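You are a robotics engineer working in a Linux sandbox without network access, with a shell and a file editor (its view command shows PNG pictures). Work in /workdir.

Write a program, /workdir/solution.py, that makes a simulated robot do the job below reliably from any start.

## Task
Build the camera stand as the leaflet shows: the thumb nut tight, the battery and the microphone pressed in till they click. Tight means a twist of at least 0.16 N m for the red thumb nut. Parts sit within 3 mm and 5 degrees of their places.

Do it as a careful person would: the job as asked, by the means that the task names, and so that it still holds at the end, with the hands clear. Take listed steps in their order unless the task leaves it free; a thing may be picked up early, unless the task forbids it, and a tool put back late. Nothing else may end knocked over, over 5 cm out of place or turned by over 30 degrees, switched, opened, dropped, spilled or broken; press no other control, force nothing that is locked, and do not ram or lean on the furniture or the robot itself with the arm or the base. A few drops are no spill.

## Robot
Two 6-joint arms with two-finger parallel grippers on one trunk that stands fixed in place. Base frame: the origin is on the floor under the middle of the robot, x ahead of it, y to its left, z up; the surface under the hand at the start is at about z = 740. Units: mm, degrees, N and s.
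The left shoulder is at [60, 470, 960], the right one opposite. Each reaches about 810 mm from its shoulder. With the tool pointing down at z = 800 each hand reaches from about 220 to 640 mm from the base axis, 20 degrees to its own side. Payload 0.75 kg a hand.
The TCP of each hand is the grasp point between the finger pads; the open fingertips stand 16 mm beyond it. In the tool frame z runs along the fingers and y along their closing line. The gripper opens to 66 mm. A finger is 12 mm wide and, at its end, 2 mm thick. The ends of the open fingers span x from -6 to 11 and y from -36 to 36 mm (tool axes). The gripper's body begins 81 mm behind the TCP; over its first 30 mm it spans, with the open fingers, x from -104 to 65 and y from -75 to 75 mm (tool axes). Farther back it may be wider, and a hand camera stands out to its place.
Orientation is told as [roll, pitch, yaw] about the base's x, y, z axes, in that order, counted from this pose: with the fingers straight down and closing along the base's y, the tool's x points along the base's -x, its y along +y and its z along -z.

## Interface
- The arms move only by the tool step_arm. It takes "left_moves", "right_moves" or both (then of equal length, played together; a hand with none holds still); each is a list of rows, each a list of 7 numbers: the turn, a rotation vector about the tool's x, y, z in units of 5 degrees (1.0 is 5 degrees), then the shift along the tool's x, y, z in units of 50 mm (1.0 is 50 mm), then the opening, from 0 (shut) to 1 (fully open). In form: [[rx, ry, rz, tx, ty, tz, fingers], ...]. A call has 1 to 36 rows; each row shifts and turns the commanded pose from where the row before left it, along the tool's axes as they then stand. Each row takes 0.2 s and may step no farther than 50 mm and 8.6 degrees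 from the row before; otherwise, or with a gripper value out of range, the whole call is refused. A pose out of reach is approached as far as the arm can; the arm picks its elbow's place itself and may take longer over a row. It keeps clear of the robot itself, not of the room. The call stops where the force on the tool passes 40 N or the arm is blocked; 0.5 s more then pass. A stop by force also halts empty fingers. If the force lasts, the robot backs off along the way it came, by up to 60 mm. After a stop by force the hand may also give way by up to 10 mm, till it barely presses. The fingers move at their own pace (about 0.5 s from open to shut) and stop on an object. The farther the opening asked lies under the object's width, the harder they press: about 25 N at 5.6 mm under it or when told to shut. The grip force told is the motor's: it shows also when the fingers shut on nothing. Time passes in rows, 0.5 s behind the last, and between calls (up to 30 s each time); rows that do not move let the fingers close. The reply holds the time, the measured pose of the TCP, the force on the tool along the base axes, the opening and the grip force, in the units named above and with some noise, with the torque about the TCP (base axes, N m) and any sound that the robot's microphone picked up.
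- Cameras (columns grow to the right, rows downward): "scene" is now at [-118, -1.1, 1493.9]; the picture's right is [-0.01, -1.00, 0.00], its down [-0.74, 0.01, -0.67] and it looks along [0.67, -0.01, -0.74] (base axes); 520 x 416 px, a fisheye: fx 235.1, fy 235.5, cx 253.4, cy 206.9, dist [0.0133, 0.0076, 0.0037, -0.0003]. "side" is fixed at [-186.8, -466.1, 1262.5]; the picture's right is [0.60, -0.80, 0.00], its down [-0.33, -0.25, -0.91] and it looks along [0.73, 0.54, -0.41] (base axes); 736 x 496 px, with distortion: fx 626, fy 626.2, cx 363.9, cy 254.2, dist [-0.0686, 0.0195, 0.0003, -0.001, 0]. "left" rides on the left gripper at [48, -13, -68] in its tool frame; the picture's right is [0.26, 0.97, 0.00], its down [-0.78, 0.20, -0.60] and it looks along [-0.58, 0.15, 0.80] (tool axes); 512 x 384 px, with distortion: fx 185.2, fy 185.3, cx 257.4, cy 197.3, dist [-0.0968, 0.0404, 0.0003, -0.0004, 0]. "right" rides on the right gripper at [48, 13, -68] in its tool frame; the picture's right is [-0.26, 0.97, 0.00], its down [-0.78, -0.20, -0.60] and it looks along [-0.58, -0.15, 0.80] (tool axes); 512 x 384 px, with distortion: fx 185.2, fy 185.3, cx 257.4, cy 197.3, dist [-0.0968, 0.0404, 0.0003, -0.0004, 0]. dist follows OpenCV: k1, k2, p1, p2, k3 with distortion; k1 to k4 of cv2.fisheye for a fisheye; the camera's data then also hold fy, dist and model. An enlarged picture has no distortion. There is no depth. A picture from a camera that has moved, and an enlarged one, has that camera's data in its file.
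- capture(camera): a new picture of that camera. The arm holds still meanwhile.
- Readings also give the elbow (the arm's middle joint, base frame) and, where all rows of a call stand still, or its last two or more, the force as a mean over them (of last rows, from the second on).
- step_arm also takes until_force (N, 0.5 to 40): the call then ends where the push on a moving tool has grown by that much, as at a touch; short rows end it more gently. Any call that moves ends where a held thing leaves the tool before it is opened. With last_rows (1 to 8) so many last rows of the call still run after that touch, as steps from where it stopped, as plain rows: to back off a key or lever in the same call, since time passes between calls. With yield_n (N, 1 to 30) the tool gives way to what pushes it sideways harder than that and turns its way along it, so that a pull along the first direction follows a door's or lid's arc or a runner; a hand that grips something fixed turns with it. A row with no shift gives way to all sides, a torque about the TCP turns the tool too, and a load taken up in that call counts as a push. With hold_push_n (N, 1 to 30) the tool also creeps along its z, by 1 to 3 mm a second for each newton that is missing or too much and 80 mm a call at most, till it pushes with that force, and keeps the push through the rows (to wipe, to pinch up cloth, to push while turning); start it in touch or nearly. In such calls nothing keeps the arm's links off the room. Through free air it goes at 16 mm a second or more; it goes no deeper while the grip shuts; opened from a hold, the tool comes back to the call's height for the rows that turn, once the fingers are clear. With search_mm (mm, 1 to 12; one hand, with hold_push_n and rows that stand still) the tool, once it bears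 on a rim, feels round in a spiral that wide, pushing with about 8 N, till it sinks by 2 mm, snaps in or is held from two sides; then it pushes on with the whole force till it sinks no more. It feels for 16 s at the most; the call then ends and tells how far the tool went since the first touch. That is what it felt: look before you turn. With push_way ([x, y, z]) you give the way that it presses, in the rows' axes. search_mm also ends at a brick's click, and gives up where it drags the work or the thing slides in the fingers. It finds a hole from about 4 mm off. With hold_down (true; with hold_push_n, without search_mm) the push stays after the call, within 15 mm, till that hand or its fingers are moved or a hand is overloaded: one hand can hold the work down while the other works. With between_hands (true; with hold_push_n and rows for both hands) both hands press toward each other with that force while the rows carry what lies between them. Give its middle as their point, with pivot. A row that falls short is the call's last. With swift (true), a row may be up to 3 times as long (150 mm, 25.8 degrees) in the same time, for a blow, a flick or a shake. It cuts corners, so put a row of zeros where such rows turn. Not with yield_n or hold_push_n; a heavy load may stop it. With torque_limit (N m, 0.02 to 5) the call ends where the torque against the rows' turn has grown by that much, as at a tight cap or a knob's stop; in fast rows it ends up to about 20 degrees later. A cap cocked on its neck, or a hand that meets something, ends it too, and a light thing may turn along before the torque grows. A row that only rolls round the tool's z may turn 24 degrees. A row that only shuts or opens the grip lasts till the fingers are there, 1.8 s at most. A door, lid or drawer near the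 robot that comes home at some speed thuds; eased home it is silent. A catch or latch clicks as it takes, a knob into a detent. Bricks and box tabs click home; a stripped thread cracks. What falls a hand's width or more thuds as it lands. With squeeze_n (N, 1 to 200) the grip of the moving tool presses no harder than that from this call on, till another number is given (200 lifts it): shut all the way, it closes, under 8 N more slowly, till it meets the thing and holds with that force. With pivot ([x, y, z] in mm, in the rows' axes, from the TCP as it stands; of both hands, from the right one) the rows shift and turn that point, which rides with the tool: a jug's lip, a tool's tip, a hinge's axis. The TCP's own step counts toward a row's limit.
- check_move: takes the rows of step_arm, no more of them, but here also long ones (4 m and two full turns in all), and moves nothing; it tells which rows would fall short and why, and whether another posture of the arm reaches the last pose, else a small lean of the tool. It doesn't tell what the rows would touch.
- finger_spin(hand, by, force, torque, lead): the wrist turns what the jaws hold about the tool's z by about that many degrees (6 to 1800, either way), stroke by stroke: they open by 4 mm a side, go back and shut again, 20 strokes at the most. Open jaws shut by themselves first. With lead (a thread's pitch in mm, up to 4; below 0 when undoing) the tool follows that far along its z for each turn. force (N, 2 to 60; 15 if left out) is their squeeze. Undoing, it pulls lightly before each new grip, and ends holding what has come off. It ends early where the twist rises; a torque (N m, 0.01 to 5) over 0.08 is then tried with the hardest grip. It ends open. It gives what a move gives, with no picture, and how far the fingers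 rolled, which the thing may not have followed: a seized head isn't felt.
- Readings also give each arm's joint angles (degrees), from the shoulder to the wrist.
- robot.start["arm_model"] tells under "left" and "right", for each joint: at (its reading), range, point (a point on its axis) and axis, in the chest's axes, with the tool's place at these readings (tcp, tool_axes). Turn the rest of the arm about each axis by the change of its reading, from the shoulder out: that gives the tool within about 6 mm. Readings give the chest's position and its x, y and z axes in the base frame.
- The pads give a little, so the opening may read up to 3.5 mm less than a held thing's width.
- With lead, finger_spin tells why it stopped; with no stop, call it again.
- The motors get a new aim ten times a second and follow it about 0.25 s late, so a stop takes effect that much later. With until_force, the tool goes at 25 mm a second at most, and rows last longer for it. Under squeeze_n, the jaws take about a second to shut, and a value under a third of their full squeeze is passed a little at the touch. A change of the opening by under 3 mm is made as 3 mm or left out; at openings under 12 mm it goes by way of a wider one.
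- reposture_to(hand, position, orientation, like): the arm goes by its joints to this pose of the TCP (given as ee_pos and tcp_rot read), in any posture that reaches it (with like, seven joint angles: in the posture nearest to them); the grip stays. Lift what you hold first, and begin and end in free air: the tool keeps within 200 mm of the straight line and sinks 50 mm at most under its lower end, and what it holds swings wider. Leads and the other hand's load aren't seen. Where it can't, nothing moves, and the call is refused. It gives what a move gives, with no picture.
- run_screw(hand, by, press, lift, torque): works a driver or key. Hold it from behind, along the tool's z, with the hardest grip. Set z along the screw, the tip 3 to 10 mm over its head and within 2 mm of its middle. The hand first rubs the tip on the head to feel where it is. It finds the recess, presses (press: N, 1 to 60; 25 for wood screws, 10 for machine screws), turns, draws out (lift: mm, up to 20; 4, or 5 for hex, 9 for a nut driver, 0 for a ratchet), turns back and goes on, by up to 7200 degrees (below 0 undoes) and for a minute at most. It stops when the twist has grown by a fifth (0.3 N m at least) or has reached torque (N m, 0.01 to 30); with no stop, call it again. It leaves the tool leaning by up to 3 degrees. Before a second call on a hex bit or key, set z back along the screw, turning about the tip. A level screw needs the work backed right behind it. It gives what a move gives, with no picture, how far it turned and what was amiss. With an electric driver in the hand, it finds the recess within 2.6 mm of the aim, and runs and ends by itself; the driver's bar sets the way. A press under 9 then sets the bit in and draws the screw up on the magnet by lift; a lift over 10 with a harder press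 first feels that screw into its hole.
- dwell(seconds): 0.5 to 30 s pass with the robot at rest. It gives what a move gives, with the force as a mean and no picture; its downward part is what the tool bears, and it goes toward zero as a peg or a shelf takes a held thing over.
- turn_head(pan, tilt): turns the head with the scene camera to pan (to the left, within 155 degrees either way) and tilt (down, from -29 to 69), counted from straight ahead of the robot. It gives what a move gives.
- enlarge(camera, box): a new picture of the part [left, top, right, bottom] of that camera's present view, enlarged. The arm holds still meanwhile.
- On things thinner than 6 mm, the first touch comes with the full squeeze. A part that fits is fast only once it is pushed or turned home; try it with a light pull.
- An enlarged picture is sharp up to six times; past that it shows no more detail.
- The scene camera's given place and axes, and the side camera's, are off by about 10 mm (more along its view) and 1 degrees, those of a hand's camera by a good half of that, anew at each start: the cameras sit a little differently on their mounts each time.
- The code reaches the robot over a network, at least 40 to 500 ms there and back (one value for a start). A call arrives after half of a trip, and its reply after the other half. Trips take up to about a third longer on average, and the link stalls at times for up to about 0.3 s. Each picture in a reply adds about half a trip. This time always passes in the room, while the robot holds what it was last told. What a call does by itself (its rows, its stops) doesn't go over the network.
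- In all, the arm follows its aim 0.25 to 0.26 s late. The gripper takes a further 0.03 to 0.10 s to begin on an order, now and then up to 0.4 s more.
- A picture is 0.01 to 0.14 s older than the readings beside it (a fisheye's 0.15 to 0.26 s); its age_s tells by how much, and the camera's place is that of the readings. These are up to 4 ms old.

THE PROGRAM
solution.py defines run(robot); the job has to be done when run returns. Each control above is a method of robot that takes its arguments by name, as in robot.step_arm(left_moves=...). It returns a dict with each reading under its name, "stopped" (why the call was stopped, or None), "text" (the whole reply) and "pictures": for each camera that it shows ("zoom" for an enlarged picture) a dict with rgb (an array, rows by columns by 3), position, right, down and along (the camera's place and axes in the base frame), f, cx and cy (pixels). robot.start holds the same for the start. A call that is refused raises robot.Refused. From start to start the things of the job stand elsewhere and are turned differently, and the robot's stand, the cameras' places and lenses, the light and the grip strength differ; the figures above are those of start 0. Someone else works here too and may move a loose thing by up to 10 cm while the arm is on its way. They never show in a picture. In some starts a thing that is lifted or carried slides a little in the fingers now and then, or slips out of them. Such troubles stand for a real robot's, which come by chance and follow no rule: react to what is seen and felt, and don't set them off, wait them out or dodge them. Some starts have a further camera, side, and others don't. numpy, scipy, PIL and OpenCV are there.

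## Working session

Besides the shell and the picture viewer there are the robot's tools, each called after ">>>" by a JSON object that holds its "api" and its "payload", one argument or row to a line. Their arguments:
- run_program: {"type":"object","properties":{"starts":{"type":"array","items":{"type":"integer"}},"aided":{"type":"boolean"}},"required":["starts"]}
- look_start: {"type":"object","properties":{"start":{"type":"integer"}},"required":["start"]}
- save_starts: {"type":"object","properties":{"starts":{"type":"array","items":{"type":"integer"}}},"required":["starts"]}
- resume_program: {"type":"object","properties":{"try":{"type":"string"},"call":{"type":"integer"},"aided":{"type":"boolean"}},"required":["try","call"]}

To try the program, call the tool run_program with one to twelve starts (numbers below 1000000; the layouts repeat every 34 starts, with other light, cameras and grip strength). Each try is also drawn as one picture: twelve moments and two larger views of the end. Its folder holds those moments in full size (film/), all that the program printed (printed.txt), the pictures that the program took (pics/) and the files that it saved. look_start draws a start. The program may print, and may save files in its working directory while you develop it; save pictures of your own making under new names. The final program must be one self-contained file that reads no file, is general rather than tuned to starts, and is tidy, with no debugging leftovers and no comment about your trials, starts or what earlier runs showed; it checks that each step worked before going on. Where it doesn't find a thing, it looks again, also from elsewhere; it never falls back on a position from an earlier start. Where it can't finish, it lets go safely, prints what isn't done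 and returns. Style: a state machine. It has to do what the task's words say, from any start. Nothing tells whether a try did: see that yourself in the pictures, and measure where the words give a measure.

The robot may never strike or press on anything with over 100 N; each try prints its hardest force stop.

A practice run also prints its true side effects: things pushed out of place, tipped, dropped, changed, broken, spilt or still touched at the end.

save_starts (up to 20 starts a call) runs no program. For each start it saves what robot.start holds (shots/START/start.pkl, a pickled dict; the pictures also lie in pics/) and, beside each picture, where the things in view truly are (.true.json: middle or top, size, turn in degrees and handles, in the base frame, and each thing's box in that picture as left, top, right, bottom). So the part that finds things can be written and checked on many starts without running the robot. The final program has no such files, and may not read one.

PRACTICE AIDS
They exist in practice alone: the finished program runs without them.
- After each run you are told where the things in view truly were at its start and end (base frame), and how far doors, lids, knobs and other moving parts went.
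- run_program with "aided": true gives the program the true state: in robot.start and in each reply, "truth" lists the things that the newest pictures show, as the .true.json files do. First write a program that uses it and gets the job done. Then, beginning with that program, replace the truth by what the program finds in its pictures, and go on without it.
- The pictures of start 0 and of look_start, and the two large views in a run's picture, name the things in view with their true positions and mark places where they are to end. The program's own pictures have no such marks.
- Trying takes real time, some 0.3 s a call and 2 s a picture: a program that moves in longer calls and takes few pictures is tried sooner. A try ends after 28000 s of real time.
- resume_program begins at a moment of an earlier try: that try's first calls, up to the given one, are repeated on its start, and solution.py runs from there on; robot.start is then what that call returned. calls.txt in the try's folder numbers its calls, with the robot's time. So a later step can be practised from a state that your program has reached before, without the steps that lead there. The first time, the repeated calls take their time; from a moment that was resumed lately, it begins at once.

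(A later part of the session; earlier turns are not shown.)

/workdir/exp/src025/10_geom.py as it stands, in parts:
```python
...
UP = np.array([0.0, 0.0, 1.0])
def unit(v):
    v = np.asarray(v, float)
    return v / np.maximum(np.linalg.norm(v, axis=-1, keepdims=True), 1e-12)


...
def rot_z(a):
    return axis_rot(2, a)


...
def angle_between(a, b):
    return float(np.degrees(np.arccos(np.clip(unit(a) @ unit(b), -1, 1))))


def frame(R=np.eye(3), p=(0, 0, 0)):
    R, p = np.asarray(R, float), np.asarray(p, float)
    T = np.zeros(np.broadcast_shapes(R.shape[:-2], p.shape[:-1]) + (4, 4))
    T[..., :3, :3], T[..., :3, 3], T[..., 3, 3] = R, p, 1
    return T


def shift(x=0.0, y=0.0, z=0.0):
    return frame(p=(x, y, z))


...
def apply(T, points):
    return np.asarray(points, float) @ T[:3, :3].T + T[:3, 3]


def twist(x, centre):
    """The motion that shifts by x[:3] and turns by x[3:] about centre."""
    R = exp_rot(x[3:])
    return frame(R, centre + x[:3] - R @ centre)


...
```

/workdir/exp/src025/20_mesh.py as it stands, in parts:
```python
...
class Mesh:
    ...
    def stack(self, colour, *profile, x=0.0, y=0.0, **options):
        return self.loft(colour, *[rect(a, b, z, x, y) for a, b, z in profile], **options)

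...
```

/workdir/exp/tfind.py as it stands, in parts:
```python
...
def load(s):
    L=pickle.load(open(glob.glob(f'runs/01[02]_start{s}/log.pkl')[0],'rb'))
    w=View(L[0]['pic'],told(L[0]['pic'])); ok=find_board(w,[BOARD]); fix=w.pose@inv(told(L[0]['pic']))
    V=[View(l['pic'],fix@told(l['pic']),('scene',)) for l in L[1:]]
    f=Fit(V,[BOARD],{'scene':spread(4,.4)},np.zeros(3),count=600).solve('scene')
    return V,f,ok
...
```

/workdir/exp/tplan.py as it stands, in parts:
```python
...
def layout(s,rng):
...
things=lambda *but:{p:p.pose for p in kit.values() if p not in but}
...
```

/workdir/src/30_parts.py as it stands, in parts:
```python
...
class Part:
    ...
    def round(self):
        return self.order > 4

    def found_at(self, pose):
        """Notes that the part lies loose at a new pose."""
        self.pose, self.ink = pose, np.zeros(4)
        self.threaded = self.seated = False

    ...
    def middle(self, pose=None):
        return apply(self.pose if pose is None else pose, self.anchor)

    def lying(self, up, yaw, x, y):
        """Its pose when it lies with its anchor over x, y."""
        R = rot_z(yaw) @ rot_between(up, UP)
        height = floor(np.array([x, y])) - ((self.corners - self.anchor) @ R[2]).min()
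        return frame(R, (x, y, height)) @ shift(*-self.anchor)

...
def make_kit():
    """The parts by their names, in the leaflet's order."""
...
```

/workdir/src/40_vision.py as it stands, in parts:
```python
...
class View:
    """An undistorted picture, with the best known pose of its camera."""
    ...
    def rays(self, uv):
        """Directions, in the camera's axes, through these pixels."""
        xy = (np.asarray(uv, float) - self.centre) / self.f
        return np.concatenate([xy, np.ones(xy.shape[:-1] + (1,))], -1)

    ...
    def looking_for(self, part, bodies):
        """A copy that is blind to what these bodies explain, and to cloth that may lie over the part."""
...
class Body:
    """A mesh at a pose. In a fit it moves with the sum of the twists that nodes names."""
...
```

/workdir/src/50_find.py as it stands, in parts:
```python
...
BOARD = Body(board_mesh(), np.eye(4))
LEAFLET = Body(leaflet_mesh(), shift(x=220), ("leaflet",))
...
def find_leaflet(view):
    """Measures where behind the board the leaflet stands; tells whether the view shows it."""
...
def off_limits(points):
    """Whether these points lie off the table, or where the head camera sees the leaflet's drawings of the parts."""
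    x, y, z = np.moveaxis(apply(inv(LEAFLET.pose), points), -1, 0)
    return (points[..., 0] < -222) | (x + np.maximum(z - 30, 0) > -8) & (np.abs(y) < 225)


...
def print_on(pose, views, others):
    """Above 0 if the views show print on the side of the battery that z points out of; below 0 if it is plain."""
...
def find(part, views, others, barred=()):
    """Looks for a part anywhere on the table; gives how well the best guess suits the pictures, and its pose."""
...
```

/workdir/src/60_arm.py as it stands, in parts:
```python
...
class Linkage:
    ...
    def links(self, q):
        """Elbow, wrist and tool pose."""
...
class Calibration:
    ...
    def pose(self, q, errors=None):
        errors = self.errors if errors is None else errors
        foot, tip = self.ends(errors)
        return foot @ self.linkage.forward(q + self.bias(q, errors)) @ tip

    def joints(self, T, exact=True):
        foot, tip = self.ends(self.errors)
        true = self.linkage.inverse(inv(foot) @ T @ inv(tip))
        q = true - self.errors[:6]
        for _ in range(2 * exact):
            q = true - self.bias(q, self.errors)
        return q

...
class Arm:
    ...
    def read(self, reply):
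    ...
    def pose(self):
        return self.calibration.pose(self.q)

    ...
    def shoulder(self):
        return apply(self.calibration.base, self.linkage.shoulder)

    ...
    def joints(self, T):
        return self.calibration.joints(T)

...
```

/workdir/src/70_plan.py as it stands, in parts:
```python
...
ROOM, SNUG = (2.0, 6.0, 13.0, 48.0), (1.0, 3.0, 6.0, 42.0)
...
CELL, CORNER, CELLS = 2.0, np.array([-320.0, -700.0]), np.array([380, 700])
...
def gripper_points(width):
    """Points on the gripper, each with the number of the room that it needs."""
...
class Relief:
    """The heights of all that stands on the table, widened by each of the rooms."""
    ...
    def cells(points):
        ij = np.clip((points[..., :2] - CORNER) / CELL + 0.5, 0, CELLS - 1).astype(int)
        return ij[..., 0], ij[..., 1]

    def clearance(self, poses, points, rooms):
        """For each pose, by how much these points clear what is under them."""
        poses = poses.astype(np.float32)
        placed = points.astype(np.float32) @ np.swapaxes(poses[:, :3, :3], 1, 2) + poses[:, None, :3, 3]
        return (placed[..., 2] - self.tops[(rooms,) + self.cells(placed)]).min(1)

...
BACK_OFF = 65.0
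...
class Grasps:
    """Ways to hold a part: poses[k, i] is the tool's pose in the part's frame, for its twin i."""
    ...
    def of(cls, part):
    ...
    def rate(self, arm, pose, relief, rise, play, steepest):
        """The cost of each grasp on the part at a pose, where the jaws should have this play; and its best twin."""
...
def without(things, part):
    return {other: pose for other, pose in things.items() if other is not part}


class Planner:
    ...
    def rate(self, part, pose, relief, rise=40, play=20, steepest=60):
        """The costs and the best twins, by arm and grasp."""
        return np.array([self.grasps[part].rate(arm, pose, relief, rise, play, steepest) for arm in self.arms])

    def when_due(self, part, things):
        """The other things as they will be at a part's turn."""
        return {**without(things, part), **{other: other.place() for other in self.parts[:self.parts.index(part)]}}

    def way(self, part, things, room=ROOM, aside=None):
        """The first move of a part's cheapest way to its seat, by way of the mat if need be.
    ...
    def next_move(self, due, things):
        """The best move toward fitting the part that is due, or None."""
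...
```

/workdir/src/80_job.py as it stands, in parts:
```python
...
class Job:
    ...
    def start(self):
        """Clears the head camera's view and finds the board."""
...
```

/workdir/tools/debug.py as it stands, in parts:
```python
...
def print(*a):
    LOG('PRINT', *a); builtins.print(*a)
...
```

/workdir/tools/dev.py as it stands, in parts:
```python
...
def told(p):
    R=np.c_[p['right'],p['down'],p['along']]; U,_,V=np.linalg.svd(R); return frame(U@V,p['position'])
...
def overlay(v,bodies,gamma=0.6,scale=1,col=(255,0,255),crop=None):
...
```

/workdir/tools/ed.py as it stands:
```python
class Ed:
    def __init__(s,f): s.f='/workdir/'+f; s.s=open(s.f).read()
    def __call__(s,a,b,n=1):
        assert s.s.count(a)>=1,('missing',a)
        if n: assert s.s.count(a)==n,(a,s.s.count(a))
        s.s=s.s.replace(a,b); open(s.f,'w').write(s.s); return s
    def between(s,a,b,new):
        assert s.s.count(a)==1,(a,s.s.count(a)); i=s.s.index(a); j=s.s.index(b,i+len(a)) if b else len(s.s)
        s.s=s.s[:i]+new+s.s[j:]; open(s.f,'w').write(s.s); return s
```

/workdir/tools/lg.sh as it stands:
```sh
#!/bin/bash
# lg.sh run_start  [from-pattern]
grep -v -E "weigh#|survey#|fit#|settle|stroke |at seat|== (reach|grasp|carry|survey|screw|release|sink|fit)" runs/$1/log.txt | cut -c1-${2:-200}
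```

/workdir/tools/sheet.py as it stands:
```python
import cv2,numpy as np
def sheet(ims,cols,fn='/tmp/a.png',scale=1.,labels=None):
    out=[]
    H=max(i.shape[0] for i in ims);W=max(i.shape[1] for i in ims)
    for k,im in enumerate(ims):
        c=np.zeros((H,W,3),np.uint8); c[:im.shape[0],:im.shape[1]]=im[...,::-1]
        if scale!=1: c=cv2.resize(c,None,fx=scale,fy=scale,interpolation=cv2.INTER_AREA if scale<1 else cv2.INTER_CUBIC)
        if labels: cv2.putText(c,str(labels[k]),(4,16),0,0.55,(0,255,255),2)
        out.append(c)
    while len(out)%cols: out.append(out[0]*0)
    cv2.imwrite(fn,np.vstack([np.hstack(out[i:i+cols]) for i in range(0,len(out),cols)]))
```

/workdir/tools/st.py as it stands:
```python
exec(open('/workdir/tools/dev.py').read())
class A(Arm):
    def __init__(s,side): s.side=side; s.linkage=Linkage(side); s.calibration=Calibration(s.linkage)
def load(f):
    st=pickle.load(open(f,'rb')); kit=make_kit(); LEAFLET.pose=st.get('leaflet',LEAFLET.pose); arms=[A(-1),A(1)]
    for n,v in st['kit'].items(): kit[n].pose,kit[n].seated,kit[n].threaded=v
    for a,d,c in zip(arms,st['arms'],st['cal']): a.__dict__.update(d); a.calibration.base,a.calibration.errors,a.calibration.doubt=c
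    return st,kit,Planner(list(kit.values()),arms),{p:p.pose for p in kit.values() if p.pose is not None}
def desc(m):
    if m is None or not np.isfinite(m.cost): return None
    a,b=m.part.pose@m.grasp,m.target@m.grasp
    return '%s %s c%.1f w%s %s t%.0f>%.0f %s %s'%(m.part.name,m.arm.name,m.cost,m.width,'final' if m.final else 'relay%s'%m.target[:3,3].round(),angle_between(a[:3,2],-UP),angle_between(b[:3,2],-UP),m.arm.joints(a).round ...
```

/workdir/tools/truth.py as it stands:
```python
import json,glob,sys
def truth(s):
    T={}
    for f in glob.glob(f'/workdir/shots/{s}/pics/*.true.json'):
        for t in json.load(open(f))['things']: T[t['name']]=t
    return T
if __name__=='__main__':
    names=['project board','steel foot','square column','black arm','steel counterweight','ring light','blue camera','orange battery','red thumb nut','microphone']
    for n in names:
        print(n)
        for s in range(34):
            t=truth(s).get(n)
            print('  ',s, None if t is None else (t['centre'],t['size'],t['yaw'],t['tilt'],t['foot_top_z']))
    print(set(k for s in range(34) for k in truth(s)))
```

```bash
cd /workdir; export OMP_NUM_THREADS=1; cat > exp/tleaf.py <<'EOF'
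exec(open('/workdir/tools/dev.py').read())
ims=[]
for s in range(34):
    p=pickle.load(open(f'shots/{s}/start.pkl','rb'))['pictures']['scene']; TR=truth(s); B=np.array(TR['project board']['centre'])*[1,1,0]+[0,0,740]
    C=shift(*-B)@told(p); z=unit(np.array([300,0,130.])-C[:3,3]); x=unit(np.cross(z,UP)); R=np.c_[x,np.cross(z,x),z]; f=520.
    uv=np.stack(np.meshgrid(np.arange(416),np.arange(416)),-1); rays=np.concatenate([(uv-207.5)/f,np.ones((416,416,1))],-1)@R.T@C[:3,:3]
    th=np.arctan2(np.linalg.norm(rays[...,:2],axis=-1),rays[...,2]); k=p['dist']; th=th*(1+k[0]*th**2+k[1]*th**4+k[2]*th**6+k[3]*th**8)
    m=(unit(rays[...,:2])*th[...,None]*p['f']+[p['cx']-.5,p['cy']-.5]).astype(np.float32)
    v=View(dict(rgb=cv2.remap(p['rgb'],m[...,0],m[...,1],cv2.INTER_CUBIC),f=f,cx=208,cy=208),frame(R,C[:3,3]))
    LEAFLET.pose=shift(x=220); t0=time.time(); ok=find_leaflet(v); t=[t for n,t in TR.items() if 'leaflet' in n][0]
    c=apply(LEAFLET.pose,(96.5,0,0))[:2]-(np.array(t['centre'])-B)[:2]; y=np.degrees(np.arctan2(LEAFLET.pose[1,0],LEAFLET.pose[0,0]))
    print(s,int(ok),c.round(),'%.0f/%s'%(y,t['yaw']),end=' | '); ims.append(overlay(v,[LEAFLET],gamma=1))
print(time.time()-t0); sheet(ims[:8],4,scale=.8)
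EOF
python3 exp/tleaf.py
cat > exp/tlabel.py <<'EOF'
exec(open('/workdir/exp/tfind.py').read().split("if __name__")[0])
for f in sorted(glob.glob('exp/bench/*.pkl')):
    s,L=pickle.load(open(f,'rb')); V=[View(p,T,('scene',)) for p,T in L]; kit=make_kit(); p=kit['battery']; others=[BOARD,Body(kit['foot'].mesh,np.eye(4),fitted=False)]
    q,T=find(p,[v.looking_for(p,others) for v in V],others)
    poses=[T@twist(np.array([0,0,0,90.*k,0,0]),p.anchor) for k in range(4)]
    print(s,'%.2f'%q,[(round(float(print_on(P,V,others)),2),round(P[2,2])) for P in poses if print_on(P,V,others)],end=' | ',flush=True)
EOF
timeout 500 python3 exp/tlabel.py
```

```text
0 0.76 [(-0.05, 0), (0.28, 1)] | 1 0.73 [(-0.08, 0), (0.21, 1)] | 2 0.69 [(0.3, 1), (-0.07, 0)] | 3 0.78 [(0.24, 1), (-0.09, 0)] | 4 0.57 [(-0.08, 0), (0.3, 1)] | 5 0.67 [(-0.02, 0), (0.34, 1)] | 6 0.80 [(0.31, 1), (-0.05, 0)] | 7 0.83 [(-0.08, 0), (0.24, 1)] | 8 0.74 [(0.33, 1), (-0.08, 0)] | 9 0.67 [(-0.0, 0), (0.29, 1)] | 10 0.73 [(0.21, 1)] | 11 0.71 [(-0.08, 0), (0.21, 1)] | 12 0.82 [(-0.02, 0), (0.19, 1)] | 13 0.77 [(-0.08, 0), (0.27, 1)] | 14 0.68 [(0.23, 1)] | 16 0.72 [(-0.03, 0), (0.28, 1)] | 17 0.71 [(0.23, 1)] | 18 0.82 [(-0.04, 0), (0.3, 1)] | 20 0.26 [(-0.01, 0), (-0.06, 0)] | 22 0.76 [(-0.09, 1), (0.33, 0)] | 23 0.74 [(-0.02, 0), (0.16, 1)] | 24 0.74 [(0.34, 1), (-0.0, 0)] | 26 0.61 [(0.23, 1), (-0.07, 0)] | 27 0.84 [(-0.07, 0), (0.18, 1)] | Traceback (most recent call last):
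  File "/workdir/exp/tleaf.py", line 10, in <module>
    LEAFLET.pose=shift(x=220); t0=time.time(); ok=find_leaflet(v); t=[t for n,t in TR.items() if 'leaflet' in n][0]
                                                                     ~~~~~~~~~~~~~~~~~~~~~~~~~~~~~~~~~~~~~~~~~~~^^^
IndexError: list index out of range
```

View /tmp/a.png

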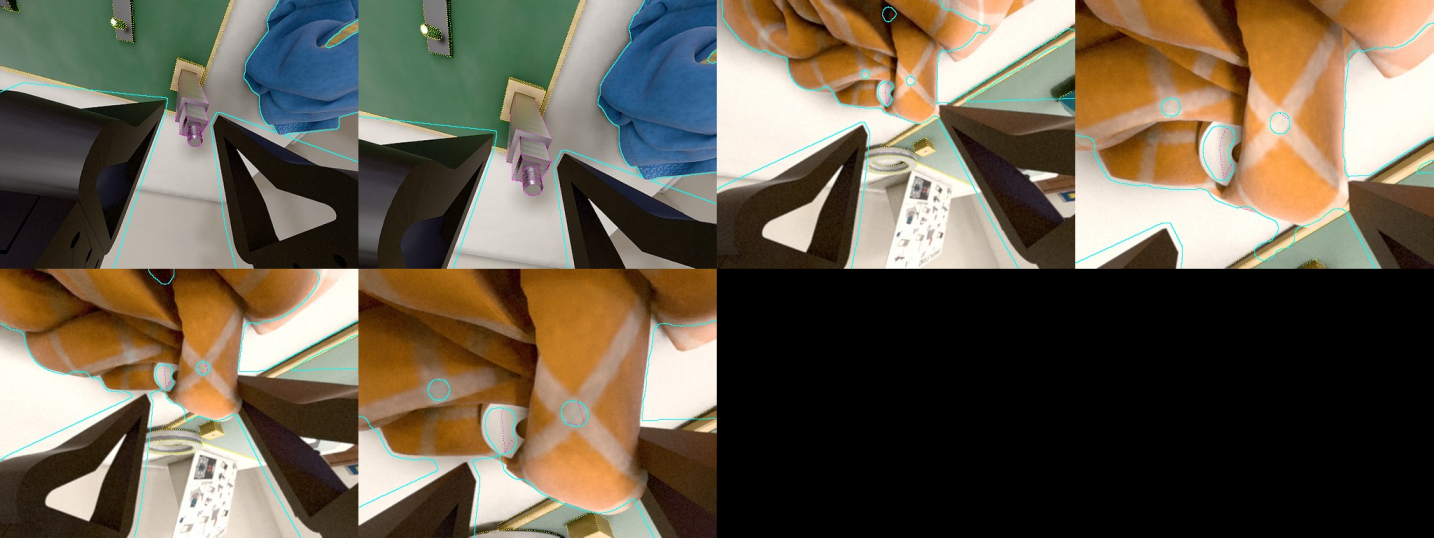

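```bash
cd /workdir; export OMP_NUM_THREADS=1; python3 -c "
import sys; sys.path.insert(0,'tools')
from truth import truth; print({n:t['size'] for n,t in truth(0).items() if t['size'][0]>300 or t['size'][1]>300})"; sed -i "s/if 'leaflet' in n\]/if max(t['size'])==420]/" exp/tleaf.py; python3 exp/tleaf.py
```

```text
{'project board': [790.0, 300.0, 39.0]}Traceback (most recent call last):
  File "/workdir/exp/tleaf.py", line 10, in <module>
    LEAFLET.pose=shift(x=220); t0=time.time(); ok=find_leaflet(v); t=[t for n,t in TR.items() if max(t['size'])==420][0]
                                                                     ~~~~~~~~~~~~~~~~~~~~~~~~~~~~~~~~~~~~~~~~~~~~~~~~^^^
IndexError: list index out of range
```

View /tmp/a.png

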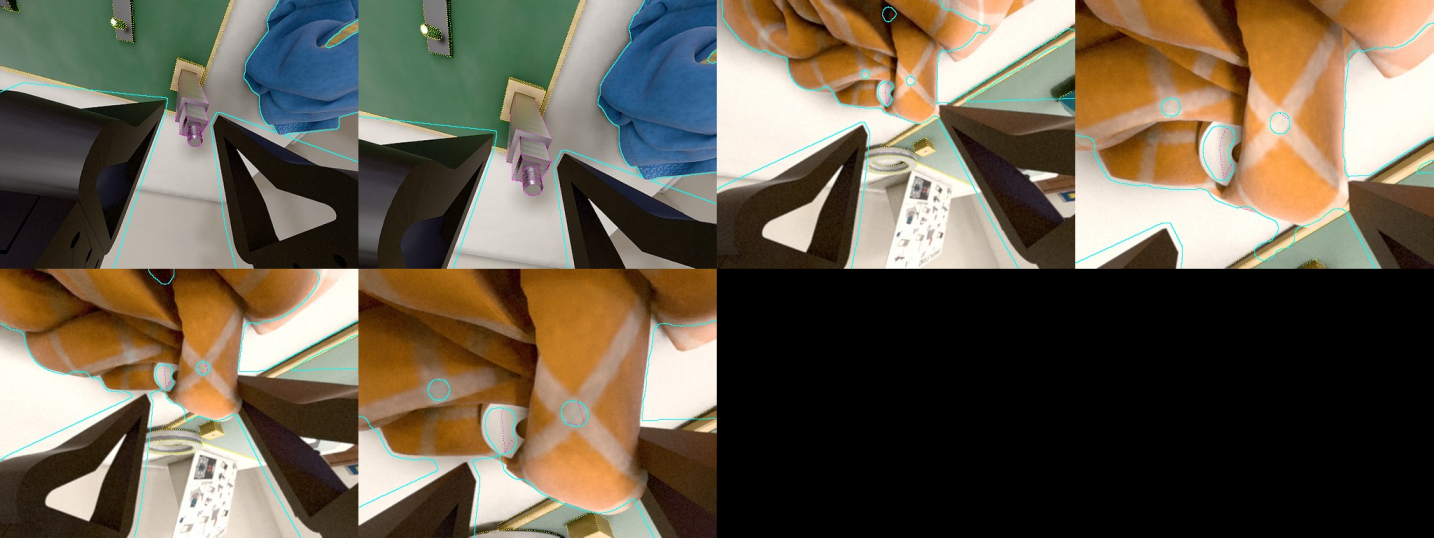

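```bash
cd /workdir; export OMP_NUM_THREADS=1; python3 - <<'EOF'
s=open('exp/tleaf.py').read()
s=s.replace("t=[t for n,t in TR.items() if max(t['size'])==420][0]","t=([t for n,t in TR.items() if 415<max(t['size'])<425]+[dict(centre=B,yaw=None)])[0]")
open('exp/tleaf.py','w').write(s)
EOF
python3 exp/tleaf.py
```

```text
0 1 [356.  50.] -7/None | 1 1 [293.  25.] 5/None | 2 1 [325.  48.] 0/None | 3 1 [338.  39.] -11/None | 4 1 [360.   6.] 6/None | 5 1 [347.  18.] -4/None | 6 1 [326. -10.] 10/None | 7 1 [301.  48.] 5/None | 8 1 [  6. -18.] -5/-96.0 | 9 1 [307.   2.] -10/None | 10 1 [350.  53.] -9/None | 11 1 [  9. -23.] 5/-86.0 | 12 1 [277. -54.] -3/None | 13 1 [314. -64.] 4/None | 14 1 [331.  36.] -2/None | 15 1 [295.  11.] -4/None | 16 1 [316. -20.] 2/None | 17 1 [302.  36.] -8/None | 18 1 [347. -23.] 9/None | 19 1 [283.  -1.] -0/None | 20 1 [298. -20.] -7/None | 21 1 [358.  -7.] -6/None | 22 1 [319. -48.] -8/None | 23 1 [291. -30.] -5/None | 24 1 [320.  51.] -5/None | 25 1 [359. -55.] -4/None | 26 1 [344. -20.] 7/None | 27 1 [319.  43.] -6/None | 28 1 [-0. -4.] -10/-100.0 | 29 1 [328. -19.] -3/None | 30 1 [347. -13.] -6/None | 31 1 [322. -28.] -12/None | 32 1 [352. -56.] 0/None | 33 1 [355.  21.] 9/None | 0.6350584030151367
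```

View /tmp/a.png

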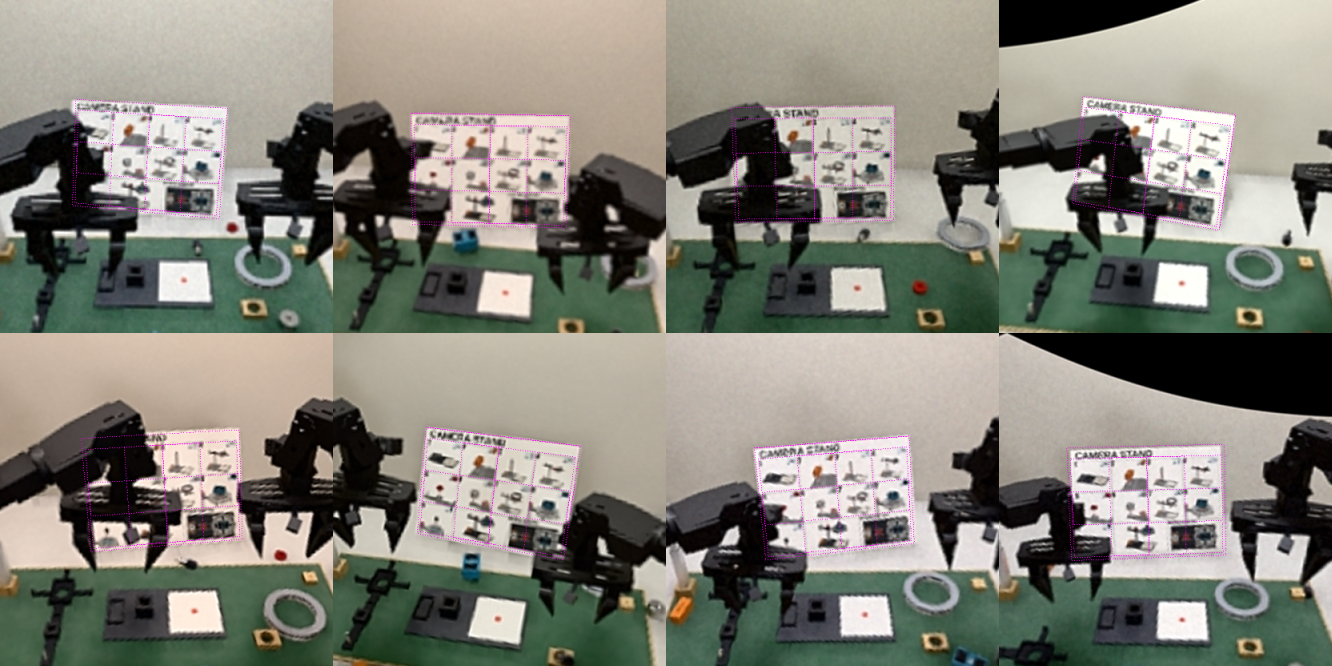

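```bash
cd /workdir; export OMP_NUM_THREADS=1; cat > /tmp/e.py <<'EOF'
exec(open('tools/ed.py').read())
e=Ed('src/50_find.py')
e('''    for y, yaw in itertools.product((-35, 0, 35), (-6, 0, 6)):
        LEAFLET.pose = start @ frame(rot_z(yaw), (0, y, 0))''','''    for x, y, yaw in itertools.product((-25, 0, 25), (-40, 0, 40), (-7, 0, 7)):
        LEAFLET.pose = start @ frame(rot_z(yaw), (x, y, 0))''')
EOF
python3 /tmp/e.py; cat > /tmp/t.py <<'EOF'
exec(open('/workdir/tools/st.py').read())
for f,L,due in (('runs/029_start12/s/0037_plan_batt.pkl',(277,-54,-3),'battery'),('runs/029_start12/s/0639_plan_micr.pkl',(277,-54,-3),'microphone'),('runs/029_start19/s/0113_plan_batt.pkl',(283,-1,0),'battery')):
    st,kit,PL,th=load(f); LEAFLET.pose=frame(rot_z(L[2]),(L[0],L[1],0))@shift(x=-96.5); t0=time.time()
    p=kit['microphone' if '12' in f else 'battery']; print(f,p.middle().round(),p.pose[:3,2].round(2),[np.linalg.norm((p.middle()-a.shoulder)[:2]).round() for a in PL.arms], [a.shoulder.round() for a in PL.arms])
    print('  ',desc(PL.next_move(kit[due],th)),time.time()-t0)
    for room in (ROOM,SNUG):
      for nm,R in (('all',Relief(without(th,p),room)),):
        print('  ',room,[PL.rate(p,p.pose,R,p.rise,steepest=s)[:,0].min(1).round(1) for s in (75,90)])
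EOF
python3 /tmp/t.py; tools/lg.sh 029_start12 120 | grep -E "micro" | head -5; grep -A14 -i "truly\|true" runs/029_start12/*.txt | grep -i -E "micro|leaflet" | head -5 | cut -c1-300
```

```text
runs/029_start12/s/0037_plan_batt.pkl [ 252. -340.   12.] [ 0.11 -0.99  0.  ] [np.float64(963.0), np.float64(696.0)] [array([-407.,  364.,  230.]), array([-402., -576.,  227.])]
   battery left c0.6 w26 final t16>15 [ 10.  57.  56. -10.  54.  19.]  3.4973177909851074
   (2.0, 6.0, 13.0, 48.0) [array([inf, inf]), array([inf, inf])]
   (1.0, 3.0, 6.0, 42.0) [array([inf, inf]), array([inf, inf])]
runs/029_start12/s/0639_plan_micr.pkl [ 252. -340.   12.] [ 0.11 -0.99  0.  ] [np.float64(963.0), np.float64(696.0)] [array([-407.,  364.,  230.]), array([-402., -576.,  227.])]
   None 1.0092353820800781
   (2.0, 6.0, 13.0, 48.0) [array([inf, inf]), array([inf, inf])]
   (1.0, 3.0, 6.0, 42.0) [array([inf, inf]), array([inf, inf])]
runs/029_start19/s/0113_plan_batt.pkl [221. 277.  14.] [-0.02 -0.04  1.  ] [np.float64(673.0), np.float64(946.0)] [array([-411.,  510.,  225.]), array([-407., -430.,  215.])]
   battery left c4.2 w56 final t36>35 [ 25.  63.  50. -27.  38.  33.]  3.780561923980713
   (2.0, 6.0, 13.0, 48.0) [array([2.1, inf]), array([2.1, inf])]
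   (1.0, 3.0, 6.0, 42.0) [array([1.5, inf]), array([1.5, inf])]
  92.7  246   find microphone 0.56 [ 246.5 -293.9   11.8] t89.8 y111
1410.5 1870 == plan microphone call 473
1410.5 1872 PRINT No hand can bring the microphone to its place from where it seems to lie.
1410.5 1872 == search microphone call 473
1446.0 1893   find microphone 0.69 [ 247.6 -294.9   10.7] t89.7 y97
```

```bash
cd /workdir; export OMP_NUM_THREADS=1; cat > /tmp/t.py <<'EOF'
exec(open('/workdir/tools/st.py').read())
st,kit,PL,th=load('runs/029_start12/s/0639_plan_micr.pkl'); L=(277,-54,-3); LEAFLET.pose=frame(rot_z(L[2]),(L[0],L[1],0))@shift(x=-96.5)
p=kit['microphone']; arm=PL.arms[1]; R=Relief(without(th,p),SNUG); G=PL.grasps[p]
print(arm.calibration.errors.round(1))
for w in np.unique(G.widths):
    P=np.concatenate([p.pose@frame(rot_z(a))@G.poses[G.widths==w] for a in (0,5,10)]).reshape(-1,4,4)
    q=arm.calibration.joints(P); qb=arm.calibration.joints(P@shift(z=-BACK_OFF)); qr=arm.calibration.joints(shift(z=45)@P)
    cl=R.clearance(P,*gripper_points(round(w+6))); ok=(cl>-1.5)&(q[:,1]<72)&(q[:,2]>18)&(np.abs(q[:,3])<165)
    print(w,ok.sum())
    for i in np.flatnonzero(ok)[np.argsort(q[ok,1]-cl[ok])][:7]: print('   cl %.1f t%.0f'%(cl[i],angle_between(P[i,:3,2],-UP)),q[i].round(),qb[i].round(),qr[i].round())
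EOF
python3 /tmp/t.py
```

```text
[ -0.4  -0.   -0.    1.9  -2.9  -0.9   0.   -0.   -0.2   0.6   0.9   0.  -20.6  -6.   -8.3   0.1   0.5  -0.3   0.1  -0.2  -0.1   0.   -0.    0. ]
3.4 0
16.0 17
   cl -1.1 t47 [ 21.  66.  50.  13.  21. -94.] [  20.   51.   72.   24.   15. -105.] [ 21.  61.  51.  11.  25. -91.]
   cl -0.8 t46 [ 23.  66.  49.  -7.  22. -74.] [ 23.  51.  71. -10.  15. -70.] [ 23.  61.  50.  -6.  26. -75.]
   cl -1.0 t47 [20. 66. 50. 15. 21. 84.] [19. 51. 72. 27. 15. 71.] [20. 61. 52. 12. 25. 86.]
   cl -1.3 t48 [  19.   66.   50.   32.   23. -113.] [  18.   51.   72.   50.   18. -132.] [  19.   61.   52.   27.   26. -108.]
   cl -0.5 t45 [ 24.  67.  46. -22.  26. -58.] [ 25.  51.  69. -32.  20. -47.] [ 24.  62.  48. -20.  29. -61.]
   cl -1.3 t48 [18. 67. 49. 33. 23. 65.] [17. 51. 72. 51. 19. 46.] [18. 61. 51. 28. 26. 70.]
   cl -0.8 t50 [ 27.  67.  49. -48.  24. -33.] [ 29.  52.  72. -67.  21. -12.] [ 27.  62.  51. -42.  27. -39.]
24.0 2
   cl -1.5 t35 [ 20.  71.  34.  -7.  43. 105.] [ 21.  54.  58.  -8.  36. 107.] [ 20.  66.  35.  -6.  47. 105.]
   cl -1.5 t35 [ 21.  72.  33.  -7.  44. -74.] [ 22.  54.  57.  -9.  37. -72.] [ 21.  67.  33.  -7.  48. -74.]
```

```bash
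cd /workdir; grep -H -A8 -E "move microphone.* w (60|3.4) " runs/0*/log.txt | grep -E "move micro|width|PRINT" | cut -c1-170 | head -20; grep -n "microphone" exp/src025/30_parts.py
```

```text
runs/029_start70/log.txt:  83.2  359   move microphone right cost 11.9  w 3.4 RELAY [ -20. -254.   21.] t90.0 y0 tilts 33 25 [36. 63. 47. -4. 41. 79.] [ 37.  47.  77. -18
runs/029_start70/log.txt- 177.6  394   width 14.3
runs/029_start70/log.txt: 195.6  509   move microphone right cost 10.9  w 3.4 RELAY [ -20. -254.   21.] t90.0 y0 tilts 32 15 [  34.   66.   41.   14.   47. -115.] [ 34.  
runs/029_start70/log.txt- 264.1  549   width 2.1
77:def microphone_mesh():
166:        Part("microphone", microphone_mesh(), BLACK, (0, 0, 46), 24, [X, (0.95, 0, -0.3), (0.75, 0, 0.66), Z], 1,
```

```bash
cd /workdir; export OMP_NUM_THREADS=1; sed -n 1,30p exp/tplan.py | cut -c1-220; grep -n "SNUG" src/*.py | cut -c1-150
```

```text
exec(open('/workdir/tools/dev.py').read())
NAME={'battery':'orange battery','arm':'black arm','thumb nut':'red thumb nut','counterweight':'steel counterweight','ring light':'ring light','camera':'blue camera','microphone':'microphone'}
class A(Arm):
    def __init__(s,side,base): s.side=side; s.name='LR'[side>0]; s.linkage=Linkage(side); s.calibration=Calibration(s.linkage); s.calibration.base=base; s.q=PARKED.copy()
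kit=make_kit(); PL=Planner(list(kit.values()),None)
def layout(s,rng):
    TR=truth(s); B=np.array(TR['project board']['centre'])*[1,1,0]+[0,0,740]
    f=f'exp/poses/{s}.pkl'; R=pickle.load(open(f,'rb')) if os.path.exists(f) else {}
    for p in kit.values(): p.seated=False
    kit['foot'].pose=np.eye(4); kit['foot'].seated=True; kit['column'].pose=shift(*COLUMN_HOLDER,MAT)
    for n,tn in NAME.items():
        p=kit[n]; t=TR[tn]; c=np.array(t['centre'])-B
        if n in R and abs(angle_between(R[n][:3,2],UP)-t['tilt'])<15: p.pose=R[n]; continue
        Rm=rot_z(t['yaw']+90*(n=='battery'))
        if n=='microphone': Rm=rot_z(rng.uniform(0,360))@rot_y(t['tilt'])
        elif t['tilt']>60: Rm=Rm@rot_x(90)
        elif t['tilt']:
            out=np.array([np.sign(c[0]),0,0]) if abs(abs(c[0])-150)<abs(abs(c[1])-395) else np.array([0,np.sign(c[1]),0]); Rm=exp_rot(t['tilt']*np.cross(UP,out))@Rm
        p.pose=frame(Rm,c)@shift(*-(p.corners.min(0)+p.corners.max(0))/2)
    PL.arms=[A(k,inv(shift(*B))) for k in(-1,1)]
things=lambda *but:{p:p.pose for p in kit.values() if p not in but}
def simulate(s):
    out=[]; t0=time.time()
    for step in range(24):
        due=next((p for p in kit.values() if not p.seated),None)
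        if due is None: break
        m=PL.next_move(due,things())
        if m is None:
            out.append(f'{due.name[:3]}:FAIL'); due.pose=due.place(); due.seated=True; continue
        p=m.part; a,b=p.pose@m.grasp,m.target@m.grasp; qa,qb=m.arm.joints(a),m.arm.joints(b); note=''; k=0
src/70_plan.py:8:ROOM, SNUG = (2.0, 6.0, 13.0, 48.0), (1.0, 3.0, 6.0, 42.0)
src/70_plan.py:279:        start = start + self.penalties[part] + 3 * (room == SNUG)
src/70_plan.py:299:        for room in (ROOM, SNUG):
src/70_plan.py:326:            moves.append(self.way(due, things, SNUG))
```

```bash
cd /workdir; export OMP_NUM_THREADS=1; python3 - <<'EOF'
exec(open('tools/ed.py').read())
e=Ed('src/70_plan.py')
e('(2 * int(r / CELL) + 1,) * 2','(2 * int(max(r, 0) / CELL) + 1,) * 2')
EOF
cat > /tmp/t.py <<'EOF'
exec(open('/workdir/exp/tplan.py').read().split('def simulate')[0])
rng=np.random.default_rng(0); p=kit['microphone']; G0=PL.grasps[p]
p.pinches=[((0,0,30),np.array([0,0,1.]),60)]; G1=Grasps.of(p); print(len(G0.poses),len(G1.poses))
res=[]
for it in range(170):
    s=it%34; layout(s,rng); c=p.middle()[:2]+100*np.sqrt(rng.uniform())*rot_z(rng.uniform(0,360))[:2,0]*(it>=68)
    p.pose=p.lying(np.array([1.,0,0]),rng.uniform(0,360),*c); th=things(p); R0=Relief(th,SNUG); pts=apply(p.pose,p.skin)
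    if off_limits(pts).any() or (R0.top[R0.cells(pts)]>pts[:,2]+1).any(): continue
    r=[]
    for room,G in ((SNUG,G0),((-2.5,2,5,40),G0),(SNUG,G1),((-2.5,2,5,40),G1)):
        R=Relief(th,room); r.append(min(G.rate(a,p.pose,R,45,20,75)[0].min() for a in PL.arms))
        if np.isfinite(r[0]): break
    res.append(r[0])
    if not np.isfinite(r[0]): print(it,s,c.round(),min(np.linalg.norm(c-a.shoulder[:2]) for a in PL.arms).round(),np.round(r,1),flush=True)
print(len(res))
EOF
timeout 560 python3 /tmp/t.py
```

```text
424 12
12 12 [ 255. -338.] 711.0 [inf 3.4 inf inf]
77 9 [ 262. -365.] 756.0 [inf inf inf inf]
91 23 [135. -47.] 753.0 [inf inf inf inf]
111 9 [ 251. -341.] 753.0 [inf inf inf inf]
106
```

```bash
cd /workdir; export OMP_NUM_THREADS=1; python3 - <<'EOF'
exec(open('tools/ed.py').read())
e=Ed('src/70_plan.py')
e('''# Room that is kept round the fingertips, the fingers, the housing and the arm's links.
ROOM, SNUG = (2.0, 6.0, 13.0, 48.0), (1.0, 3.0, 6.0, 42.0)
''','''# Room that is kept round the fingertips, the fingers, the housing and the arm's links: as a rule, where it is tight,
# and as a last resort, when a fingertip may touch the table.
ROOM, SNUG, GRAZING = (2.0, 6.0, 13.0, 48.0), (1.0, 3.0, 6.0, 42.0), (-2.5, 3.0, 6.0, 42.0)
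''')
e('''        relief = Relief(without(things, part), room)
        later = relief if aside is None else Relief(self.when_due(part, things), room)
''','''        relief, later = Relief(without(things, part), room), Relief(self.when_due(part, things), max(room, SNUG))
''')
e('3 * (room == SNUG)','3 * (room != ROOM)')
e('''        move = min(moves, key=lambda move: move.cost)
        return''','''        move = min(moves, key=lambda move: move.cost)
        if not np.isfinite(move.cost):
            move = self.way(due, things, GRAZING)
        return''')
e=Ed('src/30_parts.py')
e('''        self.found_at(None)

    @property''','''        self.pose, self.ink, self.threaded, self.seated = None, np.zeros(4), False, False

    @property''')
e('''        self.pose, self.ink = pose, np.zeros(4)
        self.threaded = self.seated = False
''','''        self.pose, self.ink, self.threaded, self.seated = pose, np.zeros(4), False, False
''')
EOF
cat > /tmp/t.py <<'EOF'
exec(open('/workdir/tools/st.py').read())
st,kit,PL,th=load('runs/029_start12/s/0639_plan_micr.pkl'); L=(277,-54,-3); LEAFLET.pose=frame(rot_z(L[2]),(L[0],L[1],0))@shift(x=-96.5)
print(desc(PL.next_move(kit['microphone'],th)))
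EOF
python3 /tmp/t.py; ./build.sh dev none
```

```text
microphone right c11.9 w16.0 final t47>75 [20. 66. 50. 15. 21. 84.] 
2518 solution.py
```

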